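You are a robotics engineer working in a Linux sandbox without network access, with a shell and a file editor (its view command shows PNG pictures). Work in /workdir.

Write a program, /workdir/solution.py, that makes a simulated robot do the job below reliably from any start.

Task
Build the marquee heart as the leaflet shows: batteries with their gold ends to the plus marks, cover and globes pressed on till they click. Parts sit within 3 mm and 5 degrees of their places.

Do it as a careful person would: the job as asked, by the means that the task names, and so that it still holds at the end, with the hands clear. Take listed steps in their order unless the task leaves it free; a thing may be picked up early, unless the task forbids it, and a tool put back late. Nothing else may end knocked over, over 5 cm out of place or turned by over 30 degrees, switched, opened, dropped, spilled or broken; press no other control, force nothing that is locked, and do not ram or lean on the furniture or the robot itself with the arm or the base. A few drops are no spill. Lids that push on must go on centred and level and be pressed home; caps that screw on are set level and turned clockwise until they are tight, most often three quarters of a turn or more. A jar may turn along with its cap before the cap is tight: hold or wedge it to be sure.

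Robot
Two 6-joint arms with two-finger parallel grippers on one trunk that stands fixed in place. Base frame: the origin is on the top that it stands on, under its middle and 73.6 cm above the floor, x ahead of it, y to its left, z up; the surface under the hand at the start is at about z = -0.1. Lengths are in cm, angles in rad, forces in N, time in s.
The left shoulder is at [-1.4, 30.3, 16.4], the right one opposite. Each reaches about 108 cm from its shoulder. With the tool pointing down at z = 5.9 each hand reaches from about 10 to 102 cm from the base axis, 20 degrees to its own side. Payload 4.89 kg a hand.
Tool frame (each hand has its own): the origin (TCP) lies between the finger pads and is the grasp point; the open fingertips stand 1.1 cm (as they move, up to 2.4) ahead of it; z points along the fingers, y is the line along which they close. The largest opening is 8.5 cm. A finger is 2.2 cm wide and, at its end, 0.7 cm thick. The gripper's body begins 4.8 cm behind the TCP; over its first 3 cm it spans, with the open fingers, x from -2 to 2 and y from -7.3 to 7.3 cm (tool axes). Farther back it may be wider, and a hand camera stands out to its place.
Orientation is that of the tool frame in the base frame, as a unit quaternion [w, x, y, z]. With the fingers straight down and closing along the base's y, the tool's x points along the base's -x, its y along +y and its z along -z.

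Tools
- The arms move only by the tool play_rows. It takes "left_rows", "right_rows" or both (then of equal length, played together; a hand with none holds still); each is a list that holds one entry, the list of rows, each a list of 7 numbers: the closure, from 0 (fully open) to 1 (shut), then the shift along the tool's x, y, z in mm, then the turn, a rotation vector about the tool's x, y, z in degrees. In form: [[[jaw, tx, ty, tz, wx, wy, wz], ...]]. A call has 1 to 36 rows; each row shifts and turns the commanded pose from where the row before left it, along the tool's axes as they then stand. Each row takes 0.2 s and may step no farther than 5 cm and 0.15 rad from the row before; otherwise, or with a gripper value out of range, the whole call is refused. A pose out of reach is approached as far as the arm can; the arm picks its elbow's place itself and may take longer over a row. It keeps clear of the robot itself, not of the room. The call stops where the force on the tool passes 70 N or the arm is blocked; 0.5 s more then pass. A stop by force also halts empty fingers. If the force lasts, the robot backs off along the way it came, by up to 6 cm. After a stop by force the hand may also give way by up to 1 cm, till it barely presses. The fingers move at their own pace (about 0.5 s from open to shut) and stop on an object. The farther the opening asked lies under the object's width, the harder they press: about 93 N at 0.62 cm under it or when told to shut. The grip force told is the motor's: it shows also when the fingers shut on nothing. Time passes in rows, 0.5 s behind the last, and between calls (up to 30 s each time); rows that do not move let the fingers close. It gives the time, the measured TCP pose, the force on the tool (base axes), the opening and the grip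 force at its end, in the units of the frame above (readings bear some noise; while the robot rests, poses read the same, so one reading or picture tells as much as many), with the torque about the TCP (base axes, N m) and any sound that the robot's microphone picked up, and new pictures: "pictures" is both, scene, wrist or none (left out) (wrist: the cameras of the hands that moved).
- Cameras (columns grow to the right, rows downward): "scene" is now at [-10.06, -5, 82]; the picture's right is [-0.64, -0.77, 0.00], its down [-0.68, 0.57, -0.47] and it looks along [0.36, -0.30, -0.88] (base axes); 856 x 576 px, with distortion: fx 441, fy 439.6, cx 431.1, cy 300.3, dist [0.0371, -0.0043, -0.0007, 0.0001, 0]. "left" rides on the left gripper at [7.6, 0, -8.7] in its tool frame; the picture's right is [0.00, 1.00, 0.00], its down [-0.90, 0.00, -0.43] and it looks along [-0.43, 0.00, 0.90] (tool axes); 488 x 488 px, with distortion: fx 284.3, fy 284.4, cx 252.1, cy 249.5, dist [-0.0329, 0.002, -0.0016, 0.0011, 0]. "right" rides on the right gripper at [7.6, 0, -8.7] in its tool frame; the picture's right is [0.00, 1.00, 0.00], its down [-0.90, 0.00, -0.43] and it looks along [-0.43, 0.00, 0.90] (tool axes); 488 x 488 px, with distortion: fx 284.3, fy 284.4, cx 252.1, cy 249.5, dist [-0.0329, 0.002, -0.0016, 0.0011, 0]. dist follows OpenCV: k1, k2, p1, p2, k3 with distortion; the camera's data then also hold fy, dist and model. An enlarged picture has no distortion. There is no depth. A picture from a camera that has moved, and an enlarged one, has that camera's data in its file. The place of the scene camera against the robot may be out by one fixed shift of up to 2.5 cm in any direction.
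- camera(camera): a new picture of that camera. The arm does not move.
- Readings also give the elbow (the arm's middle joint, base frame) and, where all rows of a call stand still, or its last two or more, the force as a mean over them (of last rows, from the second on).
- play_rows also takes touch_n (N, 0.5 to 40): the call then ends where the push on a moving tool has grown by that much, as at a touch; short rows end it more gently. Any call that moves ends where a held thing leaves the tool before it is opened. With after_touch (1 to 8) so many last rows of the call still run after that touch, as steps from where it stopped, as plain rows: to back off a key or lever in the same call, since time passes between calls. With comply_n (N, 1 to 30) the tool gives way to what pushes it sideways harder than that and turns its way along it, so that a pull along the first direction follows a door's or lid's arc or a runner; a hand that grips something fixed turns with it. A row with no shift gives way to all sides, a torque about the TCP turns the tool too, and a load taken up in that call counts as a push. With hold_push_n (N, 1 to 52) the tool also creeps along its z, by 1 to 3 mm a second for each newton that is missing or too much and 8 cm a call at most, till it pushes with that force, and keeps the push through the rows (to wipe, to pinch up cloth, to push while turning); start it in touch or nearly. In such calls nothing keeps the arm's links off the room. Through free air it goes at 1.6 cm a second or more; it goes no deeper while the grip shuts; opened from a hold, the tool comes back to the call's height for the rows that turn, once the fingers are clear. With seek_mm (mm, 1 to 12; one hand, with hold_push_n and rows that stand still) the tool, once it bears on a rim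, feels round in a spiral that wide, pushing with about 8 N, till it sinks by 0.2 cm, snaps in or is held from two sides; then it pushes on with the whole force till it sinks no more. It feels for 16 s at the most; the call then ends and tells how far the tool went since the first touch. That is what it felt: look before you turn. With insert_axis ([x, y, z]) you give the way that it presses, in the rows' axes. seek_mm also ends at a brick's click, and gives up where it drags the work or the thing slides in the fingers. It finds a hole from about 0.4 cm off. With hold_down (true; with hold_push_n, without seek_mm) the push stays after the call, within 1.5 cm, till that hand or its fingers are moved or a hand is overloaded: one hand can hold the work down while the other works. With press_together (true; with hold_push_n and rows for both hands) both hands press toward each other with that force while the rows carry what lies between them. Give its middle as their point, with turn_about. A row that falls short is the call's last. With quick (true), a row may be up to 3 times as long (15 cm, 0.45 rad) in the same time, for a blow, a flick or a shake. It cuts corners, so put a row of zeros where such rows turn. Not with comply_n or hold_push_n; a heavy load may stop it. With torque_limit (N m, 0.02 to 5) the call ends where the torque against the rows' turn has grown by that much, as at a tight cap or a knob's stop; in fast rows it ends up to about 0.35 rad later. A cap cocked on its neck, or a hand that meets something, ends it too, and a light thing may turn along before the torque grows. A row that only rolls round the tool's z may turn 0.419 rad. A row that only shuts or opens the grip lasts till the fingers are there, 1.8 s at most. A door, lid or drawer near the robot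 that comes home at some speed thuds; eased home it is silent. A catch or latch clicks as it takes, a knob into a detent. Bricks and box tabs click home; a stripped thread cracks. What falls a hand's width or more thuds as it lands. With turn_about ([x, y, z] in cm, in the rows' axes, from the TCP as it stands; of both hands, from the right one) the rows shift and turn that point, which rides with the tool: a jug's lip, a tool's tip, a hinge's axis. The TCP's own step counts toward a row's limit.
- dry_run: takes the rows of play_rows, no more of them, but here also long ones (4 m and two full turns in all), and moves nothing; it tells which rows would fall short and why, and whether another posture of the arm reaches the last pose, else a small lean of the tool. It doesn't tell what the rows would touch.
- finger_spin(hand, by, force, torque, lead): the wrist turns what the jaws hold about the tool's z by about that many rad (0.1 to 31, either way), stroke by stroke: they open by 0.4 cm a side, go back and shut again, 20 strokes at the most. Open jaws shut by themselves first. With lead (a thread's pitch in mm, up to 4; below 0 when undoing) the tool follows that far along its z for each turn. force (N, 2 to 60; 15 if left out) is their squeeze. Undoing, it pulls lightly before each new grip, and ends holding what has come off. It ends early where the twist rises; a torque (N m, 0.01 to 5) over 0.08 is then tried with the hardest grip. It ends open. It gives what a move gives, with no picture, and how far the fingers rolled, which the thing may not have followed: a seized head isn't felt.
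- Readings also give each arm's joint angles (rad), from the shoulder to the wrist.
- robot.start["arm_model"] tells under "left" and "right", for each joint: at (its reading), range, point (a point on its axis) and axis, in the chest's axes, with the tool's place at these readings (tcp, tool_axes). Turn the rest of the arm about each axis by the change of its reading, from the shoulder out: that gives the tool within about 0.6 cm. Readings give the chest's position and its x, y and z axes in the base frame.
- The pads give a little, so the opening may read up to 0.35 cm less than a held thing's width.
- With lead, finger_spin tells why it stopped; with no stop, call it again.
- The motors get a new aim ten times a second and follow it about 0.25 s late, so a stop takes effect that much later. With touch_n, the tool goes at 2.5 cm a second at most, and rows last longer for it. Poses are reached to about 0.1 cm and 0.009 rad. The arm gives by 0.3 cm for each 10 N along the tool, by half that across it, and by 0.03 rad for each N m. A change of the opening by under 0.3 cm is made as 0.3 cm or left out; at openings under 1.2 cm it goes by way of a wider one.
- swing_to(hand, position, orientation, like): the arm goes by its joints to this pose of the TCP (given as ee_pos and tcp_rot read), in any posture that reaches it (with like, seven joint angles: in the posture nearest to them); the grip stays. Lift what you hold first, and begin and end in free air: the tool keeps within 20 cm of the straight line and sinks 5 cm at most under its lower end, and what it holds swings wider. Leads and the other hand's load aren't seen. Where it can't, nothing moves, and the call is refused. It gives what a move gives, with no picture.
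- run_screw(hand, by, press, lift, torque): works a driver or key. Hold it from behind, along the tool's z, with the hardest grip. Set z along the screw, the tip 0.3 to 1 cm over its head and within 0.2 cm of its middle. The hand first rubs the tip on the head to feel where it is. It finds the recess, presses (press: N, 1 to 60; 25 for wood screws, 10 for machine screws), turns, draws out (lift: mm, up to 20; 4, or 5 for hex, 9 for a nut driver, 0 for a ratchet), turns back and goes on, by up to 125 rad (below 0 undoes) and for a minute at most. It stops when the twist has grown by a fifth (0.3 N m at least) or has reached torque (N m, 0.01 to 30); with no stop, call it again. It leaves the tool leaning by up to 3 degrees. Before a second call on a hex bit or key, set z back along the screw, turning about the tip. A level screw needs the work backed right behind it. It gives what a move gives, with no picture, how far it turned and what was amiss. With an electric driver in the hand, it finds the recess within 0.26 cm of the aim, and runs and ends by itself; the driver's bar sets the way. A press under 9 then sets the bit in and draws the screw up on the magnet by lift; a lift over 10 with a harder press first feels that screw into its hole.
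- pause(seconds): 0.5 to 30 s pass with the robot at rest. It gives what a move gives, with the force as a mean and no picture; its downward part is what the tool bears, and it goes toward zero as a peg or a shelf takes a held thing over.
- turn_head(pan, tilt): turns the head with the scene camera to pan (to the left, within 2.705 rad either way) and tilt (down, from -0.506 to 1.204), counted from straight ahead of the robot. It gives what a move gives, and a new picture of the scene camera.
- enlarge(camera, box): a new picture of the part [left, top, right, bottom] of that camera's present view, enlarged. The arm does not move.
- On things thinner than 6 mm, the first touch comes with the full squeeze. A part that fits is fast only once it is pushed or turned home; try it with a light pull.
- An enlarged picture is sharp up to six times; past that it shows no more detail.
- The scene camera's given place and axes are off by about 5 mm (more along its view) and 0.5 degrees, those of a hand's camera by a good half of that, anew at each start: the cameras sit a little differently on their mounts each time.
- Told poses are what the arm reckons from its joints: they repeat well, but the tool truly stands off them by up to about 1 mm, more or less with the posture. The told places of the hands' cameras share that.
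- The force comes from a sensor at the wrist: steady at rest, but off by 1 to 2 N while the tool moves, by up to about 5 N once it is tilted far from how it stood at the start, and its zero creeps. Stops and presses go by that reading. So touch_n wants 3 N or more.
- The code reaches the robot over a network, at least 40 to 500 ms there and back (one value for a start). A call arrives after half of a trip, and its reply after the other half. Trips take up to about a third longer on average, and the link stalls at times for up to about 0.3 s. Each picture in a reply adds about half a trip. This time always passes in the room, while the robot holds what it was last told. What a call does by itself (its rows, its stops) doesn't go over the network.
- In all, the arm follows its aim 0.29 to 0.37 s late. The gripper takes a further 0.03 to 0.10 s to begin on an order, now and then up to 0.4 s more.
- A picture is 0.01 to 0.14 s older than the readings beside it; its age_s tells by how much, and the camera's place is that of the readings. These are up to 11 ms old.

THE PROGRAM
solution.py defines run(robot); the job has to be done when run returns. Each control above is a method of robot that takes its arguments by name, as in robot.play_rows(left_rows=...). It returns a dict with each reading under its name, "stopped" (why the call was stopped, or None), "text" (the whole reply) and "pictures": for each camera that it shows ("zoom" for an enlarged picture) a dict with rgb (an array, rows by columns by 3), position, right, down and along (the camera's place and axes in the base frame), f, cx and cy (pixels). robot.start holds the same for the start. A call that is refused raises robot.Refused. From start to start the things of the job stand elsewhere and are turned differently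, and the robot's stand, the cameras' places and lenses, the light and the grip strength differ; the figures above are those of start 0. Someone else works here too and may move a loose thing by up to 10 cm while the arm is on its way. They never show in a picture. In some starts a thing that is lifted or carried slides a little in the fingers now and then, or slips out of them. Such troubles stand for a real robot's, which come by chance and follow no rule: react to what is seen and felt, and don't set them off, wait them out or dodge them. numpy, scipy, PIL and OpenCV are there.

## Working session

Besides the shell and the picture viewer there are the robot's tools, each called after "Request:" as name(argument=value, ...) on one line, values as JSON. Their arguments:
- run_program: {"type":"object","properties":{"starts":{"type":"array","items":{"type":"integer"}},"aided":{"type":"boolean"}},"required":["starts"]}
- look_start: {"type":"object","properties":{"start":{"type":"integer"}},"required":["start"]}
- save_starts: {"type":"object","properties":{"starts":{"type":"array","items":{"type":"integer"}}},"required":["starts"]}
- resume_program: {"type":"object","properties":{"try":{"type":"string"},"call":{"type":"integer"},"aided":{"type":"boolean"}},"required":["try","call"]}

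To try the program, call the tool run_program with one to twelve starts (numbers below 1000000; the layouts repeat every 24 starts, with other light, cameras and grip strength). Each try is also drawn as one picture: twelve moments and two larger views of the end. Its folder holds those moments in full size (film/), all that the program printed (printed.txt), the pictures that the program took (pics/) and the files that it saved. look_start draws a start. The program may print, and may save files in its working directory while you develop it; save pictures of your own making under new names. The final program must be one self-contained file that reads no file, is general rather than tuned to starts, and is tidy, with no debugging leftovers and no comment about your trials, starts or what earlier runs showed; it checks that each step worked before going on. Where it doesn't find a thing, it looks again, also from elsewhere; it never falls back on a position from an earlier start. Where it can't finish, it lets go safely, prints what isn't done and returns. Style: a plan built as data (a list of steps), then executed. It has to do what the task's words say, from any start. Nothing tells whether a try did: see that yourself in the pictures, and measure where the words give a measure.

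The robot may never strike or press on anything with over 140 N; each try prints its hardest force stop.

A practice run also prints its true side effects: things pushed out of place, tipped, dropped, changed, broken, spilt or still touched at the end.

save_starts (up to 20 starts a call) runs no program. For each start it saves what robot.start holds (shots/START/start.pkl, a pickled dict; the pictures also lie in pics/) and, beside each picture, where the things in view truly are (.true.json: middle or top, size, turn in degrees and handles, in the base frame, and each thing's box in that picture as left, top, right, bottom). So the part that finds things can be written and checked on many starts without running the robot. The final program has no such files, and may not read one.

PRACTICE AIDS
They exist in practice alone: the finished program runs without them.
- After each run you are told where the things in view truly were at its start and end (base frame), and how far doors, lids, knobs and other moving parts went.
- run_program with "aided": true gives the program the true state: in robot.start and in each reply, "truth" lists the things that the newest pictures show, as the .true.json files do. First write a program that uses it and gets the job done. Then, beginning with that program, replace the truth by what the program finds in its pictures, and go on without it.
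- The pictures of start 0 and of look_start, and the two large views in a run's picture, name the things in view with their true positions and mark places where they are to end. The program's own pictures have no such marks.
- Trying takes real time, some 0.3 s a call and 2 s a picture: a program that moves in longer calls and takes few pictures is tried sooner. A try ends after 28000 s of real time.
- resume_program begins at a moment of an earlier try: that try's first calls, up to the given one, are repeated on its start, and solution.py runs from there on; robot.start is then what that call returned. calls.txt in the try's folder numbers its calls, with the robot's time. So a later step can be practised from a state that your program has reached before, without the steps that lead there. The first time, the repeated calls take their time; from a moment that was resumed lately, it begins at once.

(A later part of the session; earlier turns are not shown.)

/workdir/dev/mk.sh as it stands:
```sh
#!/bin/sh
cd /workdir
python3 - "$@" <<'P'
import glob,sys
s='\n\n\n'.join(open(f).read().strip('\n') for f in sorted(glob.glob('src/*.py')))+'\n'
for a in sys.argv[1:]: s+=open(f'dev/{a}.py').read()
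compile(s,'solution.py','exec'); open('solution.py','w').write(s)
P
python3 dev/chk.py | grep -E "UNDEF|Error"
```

```bash
cd /workdir && sh dev/mk.sh dbg; python3 dev/chk.py; cat dev/dbg.py; cat src/50_building.py
```

```text
unknown attrs: ['_getframe', 'co_name', 'f_code', 'process_time']
unused attrs/methods: ['__getattr__']
long lines: [1966, 1975, 1978, 1985, 1986, 1989, 1995, 2005, 2006, 2007, 2009, 2011, 2014, 2015, 2031]

# ---- development hooks
import pickle as _pk, time as _time, sys as _sys
class _Spy:
    def __init__(s,robot):
        s._r=robot; s.start=robot.start; s.Refused=robot.Refused; s.n=0; s.limit=1900; s.last=robot.start; s.clock=0
    def __getattr__(s,name):
        f=getattr(s._r,name)
        def g(**k):
            if s.n>=s.limit: raise SystemExit('call limit')
            s.n+=1; r=f(**k); s.last=r; s.clock=r.get('clock',s.clock)
            odd=[l[:230] for l in r['text'].split('\n') if not l.startswith(('left_','right_','chest','head','clock','taken','stops so far','hardest press')) and 'joints allow' not in l and 'times; it has' not in l and 'as much as was asked' not in l and 'every row' not in l]
            if odd: print(f'   [call {s.n} {name}]',odd[:3])
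            return r
        return g
G={}
def wrap(a): return (a+np.pi)%(2*np.pi)-np.pi
_pic=Hand.picture
def _picture(self,target,span=np.inf):
    v=_pic(self,target,span)
    r=self.robot.last; d=dict(list(r['pictures'].values())[0]); d['rgb']=cv2.imencode('.jpg',np.ascontiguousarray(d['rgb'][...,::-1]),[cv2.IMWRITE_JPEG_QUALITY,95,cv2.IMWRITE_JPEG_SAMPLING_FACTOR,cv2.IMWRITE_JPEG_SAMPLING_FACTOR_444])[1]
    tag=_sys._getframe(1).f_code.co_name.strip('<>_')
    v.id=self.robot.n; G['bench']=self.bench
    _pk.dump(dict(data=d,frame=v.frame,tool=v.tool,gap=v.gap,white=v.white,hand=self.name,target=target,truth=r.get('truth'),kit=self.bench.kit,board=self.bench.board,leaflet=self.bench.leaflet,fitted=[(p.kind.name,p.frame) for p in self.bench.fitted()]),open(f'v{self.robot.n:04d}_{tag}.pkl','wb'))
    return v
Hand.picture=_picture
np.set_printoptions(precision=2,suppress=True,linewidth=170)
def _logfit(kind,views,g,f,s,who,guesses):
    kit=G['bench'].kit; ref=views[0].tool if 'grip' in who else kit; ax=0 if kind is BATTERY else 2
    ang=between(f[:3,ax],g[:3,ax]) if kind not in(COVER,FACE) else kind.skew(f,g)
    print(f'  {views[0].id} {who} {kind.name} {s:.2f} at',apply(inverse(ref),f[:3,3]),'moved',(f[:3,3]-g[:3,3])@ref[:3,:3],f'{ang/DEG:.1f}deg tilt {between(f[:3,ax],EZ)/DEG:.0f}')
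    _pk.dump(dict(kind=kind.name,ids=[v.id for v in views],guesses=guesses,frame=f,share=s),open(f'f{views[0].id:04d}_{who}.pkl','wb'))
_fp,_rp=fit_part,refit_part
def fit_part(kind,views,guesses,*a):
    f,s=_fp(kind,views,guesses,*a); _logfit(kind,views,guesses[0],f,s,_sys._getframe(1).f_code.co_name.replace('seek_part','study'),guesses); return f,s
def refit_part(kind,views,g,*a):
    f,s=_rp(kind,views,g,*a); _logfit(kind,views,g,f,s,_sys._getframe(1).f_code.co_name,[g]); return f,s
_fo=fit_outline
def fit_outline(views,outline,frame,*a,**k):
    f,s=_fo(views,outline,frame,*a,**k); who=_sys._getframe(1).f_code.co_name
    if getattr(outline,'__name__','')=='shell_outline' and (who=='calibrate' or s<.75 or length(f[:3,3]-frame[:3,3])>.04): print(f'  {views[0].id} {who} shell {s:.2f}',f[:3,3],'moved',f[:3,3]-frame[:3,3],turn_vector(frame[:3,:3].T@f[:3,:3])/DEG)
    return f,s
def _wrap(cls,name,before=None,after=None):
    f=getattr(cls,name)
    def g(self,*a,**k):
        if before: before(self,*a,**k)
        r=f(self,*a,**k)
        if after: after(self,r,*a,**k)
        return r
    setattr(cls,name,g)
def _att(t): return f'yaw {wrap(heading(t[:3,1])-np.pi/2)/DEG:.0f} lean {np.arcsin(t[2,0])/DEG:.0f} roll {np.arcsin(t[2,1])/DEG:.0f}'
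_wrap(Builder,'do',lambda s,st:print(f'== {st.name} call {s.robot.n} t {s.robot.clock:.0f} cpu {_time.process_time():.0f}'))
_wrap(Builder,'approach',None,lambda s,g,*a:print(f'  {s.robot.n} grip {s.hand.name} {_att(g.tool)} w {g.width:.2f} open {g.opening:.2f} cost {g.cost:.2f}'))
_wrap(Builder,'set_down',lambda s,*a:print(f'  {s.robot.n} SET DOWN'))
_wrap(Lookout,'survey',None,lambda s,r,*a:print(f'  {s.robot.n} survey',' '.join(f'{p.kind.name[0]}{apply(inverse(s.bench.kit),p.position)[:2].round().astype(int).tolist()}'+('?' if p.doubt>.5 else '') for p in s.bench.loose),'leaflet',apply(inverse(s.bench.kit),s.bench.leaflet[:3,3])))
_wrap(Builder,'insert',lambda s,st,t:(G.update(seat=t),print(f'  {s.robot.n} insert {_att(t)} gap {s.hand.gap}')))
_wrap(Builder,'press',lambda s,kind,home,f0,*a:G.update(home=home,f0=f0,p0=s.hand.measured()[:3,3],trace=[f'{s.hand.aim[2,3]-home:.2f}']),lambda s,r,*a:print('    press',' '.join(G.pop('trace'))))
_wrap(Builder,'press_home',lambda s,*a:print(f'  {s.robot.n} PRESS HOME'))
def _slid(h,r,*a,**k):
    if 'trace' in G: G['trace'].append(f"{h.measured()[2,3]-G['home']:.2f}/{(h.read('force')-G['f0'])[2]:.0f}N({length((h.measured()[:3,3]-G['p0'])[:2])*100:.0f},{length((h.read('force')-G['f0'])[:2]):.0f})")
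    elif _sys._getframe(2).f_code.co_name=='insert' and k.get('touch_n'): print('    touch',r,h.aim[:3,3]-G['seat'][:3,3])
_wrap(Hand,'slide',None,_slid)
_log=open('log.txt','w'); _print=print
def print(*a):
    _print(*a,file=_log,flush=True)
    if not str(a[0]).startswith((' ','=')) and a[0] not in G: G[a[0]]=1; _print(str(a[0])[:130])
_run=run
def run(robot):
    robot=_Spy(robot)
    try: _run(robot)
    finally: print(f'END calls {robot.n} t {robot.clock:.0f} cpu {_time.process_time():.0f}')
_pl=Hand._play
def _play(h,poses,**o):
    a=h.aim
    try: return _pl(h,poses,**o)
    except Setback:
        print(f'  {h.robot.n} STOP from',a[:3,3],_att(a),'to',poses[-1][:3,3],_att(poses[-1]),len(poses),'now',h.aim[:3,3],_att(h.aim),'q',h.q,'want',h.linkage.joints(poses[-1],0),'F',h.read('force'),'gap',h.gap,[l for l in h.reply['text'].split('\n') if not l.startswith(('left_','right_','chest','head','clock','taken'))]); raise
Hand._play=_play
# ---------------------------------------------------------------- handling parts

HOVER, POISE, SAFE_HEIGHT, DRAG = 4.5, 1.5, 11.0, 1.2
ATTEMPTS = 20
LIGHT_PUSH, FULL_PUSH = 24.0, 55.0    # a held part would slide in the fingers under more than a light push
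FEELING_ROUND = np.vstack([ring(0.115 * k, 0, max(6 * k, 1)) for k in range(4)])


@dataclass
class Grip:
    """The fingers come down to the pose entry and shut at the pose tool; settling is how the part moves by that."""
    entry: np.ndarray
    tool: np.ndarray
    settling: np.ndarray
    width: float
    opening: float
    cost: float
    weighed: bool = False

    def stages(self):
        """The tool poses and openings that it needs room for."""
        first = [] if self.entry is self.tool else [(self.entry, self.opening)]
        return first + [(self.tool, self.opening), (self.tool, self.width)]


def likeness(a, b):
    """From 1, where the fingers stand just the same at two tool poses, to 0."""
    return np.exp(-(length(a[:3, 3] - b[:3, 3]) / 1.5) ** 2 - (length(a[:3, 2] - b[:3, 2]) / 0.5) ** 2
                  - (length(np.cross(a[:3, 1], b[:3, 1])) / 0.4) ** 2)


def all_grips(part):
    """Every way to grip a part, whatever stands round it. The fingertips may first roll it aside."""
    kind = part.kind
    for pinch, skew in product(kind.pinches(part.frame), DEG * np.array(kind.skews)):
        settling = pinned(turn(skew * pinch.approach), pinch.middle, pinch.middle)
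        axes = settling[:3, :3] @ np.c_[np.cross(pinch.across, pinch.approach), pinch.across, pinch.approach]
        span = pinch.width / np.cos(skew) + 2.4 * PAD_HALF_WIDTH * abs(np.tan(skew))
        for lean in {pinch.lean, 1.12 * pinch.lean, *(DEG * np.array([-35, -18, 0, 18, 35, 45, 55]))}:
            deepest = kind.corner_depth if abs(lean) > 15 * DEG else kind.grip_depth
            sine, cosine = abs(np.sin(lean)), np.cos(lean)
            offset = (PAD_HALF_WIDTH - 0.03 - deepest / (sine + cosine)) * np.clip(lean / (40 * DEG), -1, 1)
            depth = (deepest - (PAD_HALF_WIDTH - abs(offset)) * sine) / cosine
            for rise, play in product((0, 0.3), (0.6, 0.25)):
                tool = pinned(axes @ turn(lean * EY), (-offset, 0, fingertip(pinch.width) - depth),
                              pinch.middle + rise * kind.grip_depth * EZ)
                cost = pinch.cost + 5 * abs(skew) + abs(lean - pinch.lean) + 3 * rise + 0.3 * (0.6 - play)
                if span + 2 * play <= FULL_GAP:
                    yield Grip(tool, tool, settling, pinch.width, span + 2 * play, cost)
                if kind.rolls and not (skew or rise) and pinch.width < 2.2:
                    for drag in (DRAG * pinch.across, -DRAG * pinch.across):
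                        yield Grip(shifted(tool, (deepest + 0.32) * EZ), shifted(tool, drag), pose(drag),
                                   pinch.width, span + 2 * play, cost + 2)


class Tried:
    """What has been tried for one step, so that the next try differs."""

    def __init__(self):
        self.grips = []
        self.spots, self.hands = [], []     # where, and by which hand, the part was laid down again
        self.dead_ends = []                 # how the fingers had to point when no way to the seat was found
        self.jolted = False                 # whether a stop may have pulled the part out again after its click


class Builder(Lookout):
    """Carries out the steps of the plan."""

    def __init__(self, robot):
        super().__init__(robot)
        self.held, self.tried = None, Tried()
        self.placed = {}                    # steps whose part lies in its seat unchecked, with the clicks heard before
        self.shaken = False                 # whether a setback may have moved the shell

    # ---- choosing

    def seatings(self, step, held, width):
        """The tool poses that put a part, held so, in the seat of a step; the roomiest come first."""
        hand, obstacles, options = self.hand, self.bench.obstacles(self.hand), []
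        for seat in step.kind.seatings(self.bench.kit @ step.seat, held):
            tool = seat @ inverse(held)
            lean, roll = between(tool[:3, 2], -EZ), abs(between(tool[:3, 1], EZ) - np.pi / 2)
            dead_ends = sum(between(tool[:3, 2], other) < 9 * DEG for other in self.tried.dead_ends)
            if lean < 50 * DEG and roll < 9 * DEG and dead_ends < 2:
                around, under, arm = hand.clearance(tool, obstacles, width + 0.2)
                if min(around, under) > 0 and arm > 0.5 and hand.elbowroom(shifted(tool, 6 * EZ)) > -0.5:
                    way = np.abs(hand.linkage.joints(tool) - hand.q).max()
                    options.append((0.08 * way + 3 * lean - min(around, 1.2) - 0.1 * min(arm, 6), tool))
        return [tool for _, tool in sorted(options, key=lambda option: option[0])]

    def grips(self, part, step):
        """The grips that there is room for, the best first; then those so tight that only a try by touch can tell."""
        bench, hand = self.bench, self.hand
        fast, clutter = np.vstack([bench.furniture(), bench.other(hand).outline()]), bench.clutter(but=part)
        waiting = list(all_grips(part))
        while waiting:
            grip = waiting.pop(int(np.argmin([grip.cost for grip in waiting])))
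            if grip.weighed:
                yield grip
                continue
            around, under, arm = np.min([hand.clearance(tool, fast, gap) for tool, gap in grip.stages()], 0)
            room = min(around, under, 0.3 * arm, 0.3 * hand.elbowroom(shifted(grip.tool, HOVER * EZ)))
            crowd = min(gripper_gap(tool, gap, clutter) for tool, gap in grip.stages())
            if room > -0.15 and crowd > -0.5:
                seats = self.seatings(step, inverse(grip.tool) @ part.frame, grip.width)
                grip.cost += max(0.3 - around, 0) if room > 0.02 else 4 - 10 * room
                grip.cost += 2.5 * max(0.4 - crowd, 0) + (0 if seats else 1)
                grip.cost += 1.5 * sum(likeness(grip.tool, other) for other in self.tried.grips)
                grip.weighed = True
                waiting.append(grip)

    # ---- picking up

    def approach(self, part, step):
        """Brings the open fingers over the part. Returns the grip."""
        hand, failed = self.hand, []
        for grip in self.grips(part, step):
            over = shifted(grip.entry, HOVER * EZ)
            if len(failed) < 10 and not any(np.allclose(over[:3, :3], other) for other in failed):
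                path = hand.route(over)
                if path is not None and hand.allowed([*path, grip.entry, grip.tool]):
                    hand.opening = grip.opening
                    hand.travel(path)
                    return grip
                failed.append(over[:3, :3])
        raise Setback(f'the {hand.name} hand has no room to grip the {part.kind.name}')

    def pick(self, part, step):
        hand, kind = self.hand, part.kind
        grip = self.approach(part, step)
        view = hand.picture(part.position, kind.span)
        frame, share = refit_part(kind, [view], part.frame)
        sight = unit(frame[:3, 3] - view.eye)
        shift = np.cross(sight, np.cross(frame[:3, 3] - part.position, sight))
        frame = pose(part.position + shift, frame[:3, :3])
        if share < 0.4 or length(shift) > 0.4:
            raise Setback(f'the {kind.name} is no longer where it was measured')
        entry, tool = (shifted(at, shift * (1, 1, 0)) for at in (grip.entry, grip.tool))
        self.tried.grips.append(grip.tool)
        hand.slide(shifted(entry, 3 * EZ))
        aside = shifted(tool, (entry[2, 3] - tool[2, 3]) * EZ)
        if hand.slide(entry, aside, tool, touch_n=7) and length(hand.aim[:3, 3] - tool[:3, 3]) > 0.25:
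            raise Setback(f'the fingers met something beside the {kind.name}')
        hand.jaws(grip.width)
        hand.jaws(0)
        if not 0.5 * grip.width < hand.gap < grip.width + 0.35:
            raise Setback(f'the fingers did not close on the {kind.name}')
        self.bench.loose.remove(part)
        self.hold(Part(kind, inverse(hand.aim) @ grip.settling @ frame, measured=True))
        hand.slide(shifted(hand.aim, HOVER * EZ), step=1.5)
        self.check_grip()

    def poise(self, part, yaws):
        """Brings the tips of the shut fingers just over the top of a part. Returns whether there was a way."""
        hand, obstacles = self.hand, np.vstack([self.bench.furniture(), self.bench.clutter(but=part)])
        top = np.append(part.position[:2], (part.body[:, 2] + part.body[:, 3]).max())
        hand.jaws(0)
        for lean in DEG * np.array([0, 20, -20, 38, -38, 48]):
            tip = (-0.9 * PAD_HALF_WIDTH * np.sign(lean), 0, fingertip(0))
            tools = [pinned(attitude(yaw, lean), tip, top) for yaw in yaws]
            tools = [tool for tool in tools if gripper_gap(tool, 0, obstacles) > -0.1
                     and hand.elbowroom(shifted(tool, -1.5 * EZ)) > -0.2]
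            tools.sort(key=lambda tool: between(tool[:3, 0], hand.aim[:3, 0]))
            if hand.travel_to_any((shifted(tool, (POISE + 2) * EZ) for tool in tools), 0.3, 0.0):
                return not hand.slide(shifted(hand.aim, -2 * EZ), touch_n=6)
        return False

    def nudge(self, part):
        """Rolls or drags a part toward more room, with the fingertips on its top."""
        bench, hand = self.bench, self.hand
        obstacles = np.vstack([bench.furniture(), bench.clutter(but=part)])

        def room(way):
            gaps = [ball_gap(carried(pose(share * way), part.body), obstacles) for share in (0.2, 0.5, 1)]
            from_base = length((part.position + way - hand.linkage.shoulder)[:2])
            return np.minimum(gaps, 2).sum() + 0.7 * min(from_base, 22)

        if self.poise(part, np.arange(12) * 30 * DEG):
            if hand.slide(shifted(hand.aim, -(POISE + 0.6) * EZ), step=0.1, touch_n=3.5):
                hand.slide(shifted(hand.aim, max(ring(3, 0, 16), key=room)), step=0.3, touch_n=12)
        raise Setback(f'the {part.kind.name} needed more room')

    def hold(self, part):
        """Notes what the fingers hold; its frame is in the tool's axes."""
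        self.held, self.hand.load = part, part.body if part else NO_BALLS

    def still_holds(self):
        self.hand.jaws(self.hand.opening)
        return self.held is not None and self.hand.gap > 0.6

    def check_grip(self):
        """Measures how the held part sits between the fingers. The odder a fit, the better it has to be."""
        hand, kind = self.hand, self.held.kind
        view = hand.picture(apply(hand.aim, self.held.position), kind.span)
        expected = view.tool @ self.held.frame

        def strayed(frame):
            return length(frame[:3, 3] - expected[:3, 3]) - kind.span / 6

        frame, share = refit_part(kind, [view], expected)
        if share < 0.5:
            frame, share = fit_part(kind, [view], [frame, *kind.guesses([view], expected)], strayed, [(frame, share)])
        if share < np.interp(kind.turned(frame, expected) / DEG, (12, 30), (0.35, 0.85)) or strayed(frame) > 0:
            raise Setback(f'the {kind.name} does not sit well in the fingers')
        self.hold(Part(kind, inverse(view.tool) @ frame, measured=True))

    # ---- putting down

    def release(self, play):
        """Opens the fingers by a little and lifts them clear."""
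        hand = self.hand
        self.hold(None)
        hand.jaws(hand.gap + play)
        hand.slide(shifted(hand.aim, 6 * EZ), step=1.5)
        hand.jaws(FULL_GAP)

    def free_spots(self):
        """Spots on the board with room for the held part, the handiest first."""
        bench, hand = self.bench, self.hand
        obstacles = bench.obstacles(hand)

        def cost(spot):
            room = min(ball_gap(balls(spot, 0), obstacles), self.held.kind.span / 2 + 2)
            stretch = max(abs(length((spot - hand.linkage.shoulder)[:2]) - 48) - 8, 0)
            used = sum(length(spot - other) < 5 for other in self.tried.spots)
            return 0.2 * stretch + 0.02 * length(spot - hand.aim[:3, 3]) + used - room

        hearts = [bench.kit[:3, 3]] + [part.position for part in bench.loose if part.kind is FACE]
        spots = apply(bench.board, grid(np.arange(-12, 9, 4), np.arange(-37, 38, 3), [0]))
        return sorted((spot for spot in spots if length(hearts - spot).min() > 15), key=cost)[:10]

    def rests(self, lean):
        """Tool poses that lay the held part on a free spot, those first that suit a new grip."""
        hand, kind = self.hand, self.held.kind
        obstacles, others = self.bench.obstacles(hand), []
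        for spot, yaw in product(self.free_spots(), sorted(np.arange(-6, 6) * 30 * DEG, key=abs)):
            rotation = attitude(heading(spot - hand.linkage.shoulder) + yaw, lean)
            frame = pose(spot, rotation @ self.held.frame[:3, :3])
            frame = shifted(frame, (spot[2] - apply(frame, kind.foot)[:, 2].min()) * EZ)
            tool = frame @ inverse(self.held.frame)
            around, under, arm = hand.clearance(tool, obstacles, hand.gap + 1)
            if around > 0.5 and under > -0.3 and arm > 1:
                again = sorted(all_grips(Part(kind, frame)), key=lambda grip: grip.cost)[:6]
                rooms = np.array([hand.clearance(grip.tool, obstacles, grip.opening) for grip in again])
                if (rooms > (0.5, -0.1, 0.3)).all(1).sum() >= 4:
                    yield tool
                else:
                    others.append(tool)
        yield from others

    def set_down(self):
        """Lays the held part on the board, leaning the hand so that it comes to lie well."""
        hand, kind = self.hand, self.held.kind

        def cost(lean):
            tool = pose(rotation=attitude(0, lean))
            frame = tool @ self.held.frame
            drop = apply(frame, kind.foot)[:, 2].min() - gripper_corners(tool, hand.gap)[:, 2].min()
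            return kind.unrest(frame[:3, :3]) + 0.05 * abs(lean) + 10 * max(drop - 0.1, 0)

        best = min(np.arange(-38, 57, 2) * DEG, key=cost)
        if not any(hand.travel_to_any((shifted(tool, 3.5 * EZ) for tool in self.rests(lean)), 0.5)
                   for lean in (best, best / 2, 0)):
            raise Setback(f'there is no free spot for the {kind.name}')
        hand.slide(shifted(hand.aim, -2 * EZ), touch_n=6)
        hand.slide(shifted(hand.aim, -1.8 * EZ), step=0.15, touch_n=4)
        self.bench.loose.append(Part(kind, hand.aim @ self.held.frame, doubt=-0.3))
        self.tried.spots.append(self.bench.loose[-1].position)
        self.tried.hands.append(hand)
        self.release(1.0)

    # ---- fitting

    def carry(self, step):
        """Brings the held part over its seat. Returns the tool pose that seats it, or None if this grip can't."""
        hand, kind = self.hand, step.kind
        options = self.seatings(step, self.held.frame, hand.gap + 0.2)
        if not hand.travel_to_any((shifted(tool, kind.entry * EZ) for tool in options), 0.0, -0.5):
            self.tried.dead_ends += [tool[:3, 2] for tool in options[:1]]
            return None
        self.check_grip()
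        held = self.held.frame
        options = [seat @ inverse(held) for seat in kind.seatings(self.bench.kit @ step.seat, held)]
        tool = min(options, key=lambda tool: length(turn_vector(tool[:3, :3].T @ hand.aim[:3, :3])))
        hand.slide(shifted(tool, kind.entry * EZ))
        return tool

    def press(self, kind, home, rest_force, limit, clicks):
        """Pushes down, ever harder, till the part has clicked and the tool bears firmly at the height of home.

        Under load the arm gives way sideways, which would cock the part, so the aim is set against that.
        Under the full push the part is rocked a little.
        """
        hand, rocking = self.hand, list(ring(0.25, 0, 6)) if limit == FULL_PUSH else []
        aim, start = hand.aim, hand.measured()[:3, 3]
        for _ in range(24):
            force, place = hand.read('force') - rest_force, hand.measured()[:3, 3]
            clicked = hand.clicks > clicks or not kind.clicks
            if place[2] < home - 0.35 or (clicked and force[2] > (7 if place[2] < home + 0.15 else LIGHT_PUSH)):
                break
            move = (start - place + force / STIFFNESS) * (1, 1, 0)
            if force[2] < limit:
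                move[2] = -min(0.22, (limit + 2 - force[2]) / STIFFNESS)
            elif rocking:
                move += rocking.pop()
            else:
                break
            hand.slide(shifted(hand.aim, np.clip(move, -0.5, 0.5)))
        place = hand.measured()[:3, 3]
        hand.slide(shifted(aim, (*(place - start)[:2], place[2] - aim[2, 3] - 0.03)))

    def insert(self, step, tool):
        """Lowers the held part into its seat; where it lands on an edge, feels round the deepest touch so far."""
        hand, kind, clicks = self.hand, step.kind, self.hand.clicks
        rest_force = hand.read('force')
        best, deepest, felt = np.zeros(3), np.inf, np.zeros(len(FEELING_ROUND))
        for _ in range(13):
            aside = FEELING_ROUND[np.argmin(length(FEELING_ROUND - best) + felt)]
            felt += np.interp(length(FEELING_ROUND - aside), (0, 0.1, 0.25), (1, 0.025, 0))
            target = shifted(tool, aside)
            hand.slide(shifted(target, (hand.aim[2, 3] - tool[2, 3]) * EZ))
            touched = hand.slide(shifted(target, -0.6 * EZ), step=0.2, touch_n=6)
            if not touched and hand.clicks == clicks:
                raise Setback(f'the {kind.name} met nothing at its seat')
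            if hand.clicks > clicks or hand.aim[2, 3] < tool[2, 3] + kind.caught:
                self.press(kind, tool[2, 3], rest_force, LIGHT_PUSH, clicks)
                return
            if hand.aim[2, 3] < deepest - 0.05:
                best, deepest = aside, hand.aim[2, 3]
            hand.slide(shifted(hand.aim, 0.6 * EZ))
        raise Setback(f'the {kind.name} does not go into its seat')

    def press_home(self, step, position):
        """Presses on a part that lies in its seat."""
        hand, kind, seat = self.hand, step.kind, self.bench.kit @ step.seat
        clicks = hand.clicks
        if self.poise(Part(kind, pose(position), measured=True), heading(seat[:3, 0]) + np.arange(4) * np.pi / 2):
            home, rest_force = hand.aim[2, 3] - POISE - (position[2] - seat[2, 3]), hand.read('force')
            hand.slide(shifted(hand.aim, -(POISE + 1) * EZ), step=0.2, touch_n=6)
            self.press(kind, home, rest_force, FULL_PUSH if kind.clicks else LIGHT_PUSH, clicks)
            hand.slide(shifted(hand.aim, 6 * EZ))
        hand.jaws(FULL_GAP)

    def secure(self, step):
        """Checks that the part has clicked into its seat, and presses it home if it has not."""
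        bench, kind = self.bench, step.kind
        for presses_left in (2, 1, 0):
            frame = self.inspect(step)
            seat = bench.kit @ step.seat
            position = (seat if frame is None else frame)[:3, 3]
            sits, clicked = self.sits(step, frame), kind.clicks and self.hand.clicks > self.placed[step]
            down = sits and position[2] < seat[2, 3] + 0.08
            fast = clicked and not self.tried.jolted
            if (sits and (fast or not kind.clicks)) or (not presses_left and (clicked or down)):
                bench.done.append(step)
                break
            if not fast and presses_left and length((position - seat[:3, 3])[:2]) < 0.4:
                self.tried.jolted = False
                self.press_home(step, position)
        del self.placed[step]
        if step not in bench.done:
            bench.loose.append(Part(kind, seat if frame is None else frame, doubt=-1))
            raise Setback(f'the {kind.name} has not taken its seat')

    # ---- the steps

    def hand_for(self, part):
        def cost(hand):
            reach = max(length((place - hand.linkage.shoulder)[:2]) for place in (part.position, self.bench.kit[:3, 3]))
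            failures = sum(mishap.hand is hand and not mishap.not_there for mishap in self.bench.mishaps_with(part))
            failures += 0.5 * max(self.tried.hands.count(hand) - 1, 0)
            return (max(reach - 61, 0) / 10) ** 2 + failures + 1.2 * (hand is not self.hand)

        return min(self.bench.hands, key=cost)

    def fetch(self, step):
        part = self.find(step.kind)
        hand = self.hand_for(part)
        try:
            self.take_over(hand)
            self.study(part)
            if len(self.bench.mishaps_with(part)) % 4 == 3:
                self.nudge(part)
            self.pick(part, step)
        except Setback as trouble:
            self.bench.mishaps.append(Mishap(hand, part.kind, part.position, isinstance(trouble, NotThere)))
            raise

    def place(self, step):
        """Puts the held part into its seat, or lays it down for a better grip. Returns whether it is in."""
        tool, clicks = self.carry(step), self.hand.clicks
        if tool is None:
            self.set_down()
            return False
        try:
            self.insert(step, tool)
        except Setback:
            if self.hand.clicks == clicks and self.still_holds():
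                raise
            self.tried.jolted = True
        self.placed[step] = clicks
        self.release(0.5)
        return True

    def attempt(self, step):
        """Takes a step on from where it stands. Returns whether it is done."""
        if self.shaken and self.held is None:
            self.shaken = False
            self.check_shell()
        if step not in self.placed:
            if self.held is None:
                self.fetch(step)
            if not self.place(step):
                return False
        self.secure(step)
        return True

    def free_hand(self):
        """After a setback: lays down what is still held, and leaves the hand open and clear."""
        hand = self.hand
        below = np.append(hand.aim[:2, 3], self.bench.floor(hand.aim[:3, 3]))
        if self.still_holds():
            hand.rise(below[2] + SAFE_HEIGHT)
            self.set_down()
            return
        if self.held:
            self.bench.loose.append(Part(self.held.kind, pose(below + self.held.kind.rest * EZ), doubt=-1))
            self.hold(None)
        elif hand.read('gripper_force') > 3:
            hand.jaws(hand.gap + 0.6)
        hand.rise(below[2] + SAFE_HEIGHT)
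        hand.jaws(FULL_GAP)

    def recover(self, trouble):
        self.shaken = not isinstance(trouble, NotThere)
        for _ in range(3):
            try:
                return self.free_hand()
            except TROUBLES as further:
                print(f'freeing the hand: {further}')

    def persist(self, name, action, *arguments):
        """Repeats an action till it reports success. Returns whether it did."""
        for _ in range(ATTEMPTS):
            try:
                if action(*arguments):
                    return True
            except TROUBLES as trouble:
                print(f'{name}: {trouble}')
                self.recover(trouble)
        return False

    def do(self, step):
        self.tried = Tried()
        return step in self.bench.done or self.persist(step.name, self.attempt, step)

    def prepare(self):
        """Finds the shell, the leaflet's stand, the plus marks and the loose parts."""
        for hand in self.bench.hands:
            hand.rise(PARKING_HEIGHT)
        self.bench.kit = None
        self.find_shell()
        self.find_leaflet()
        self.park(self.bench.other(self.hand), self.bench.kit[1, 3])
        self.find_plus_marks(self.calibrate())
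        self.survey(SURVEY)
        return True

    def withdraw(self):
        """Takes the working hand away, empty. What found no free spot is lowered where it is."""
        bench, hand = self.bench, self.hand
        if self.held:
            hand.slide(shifted(hand.aim, (bench.floor(hand.aim[:3, 3]) - hand.aim[2, 3]) * EZ), touch_n=5)
            self.release(1.0)
        if bench.kit is not None:
            self.park(hand, bench.kit[1, 3])
        return True
```

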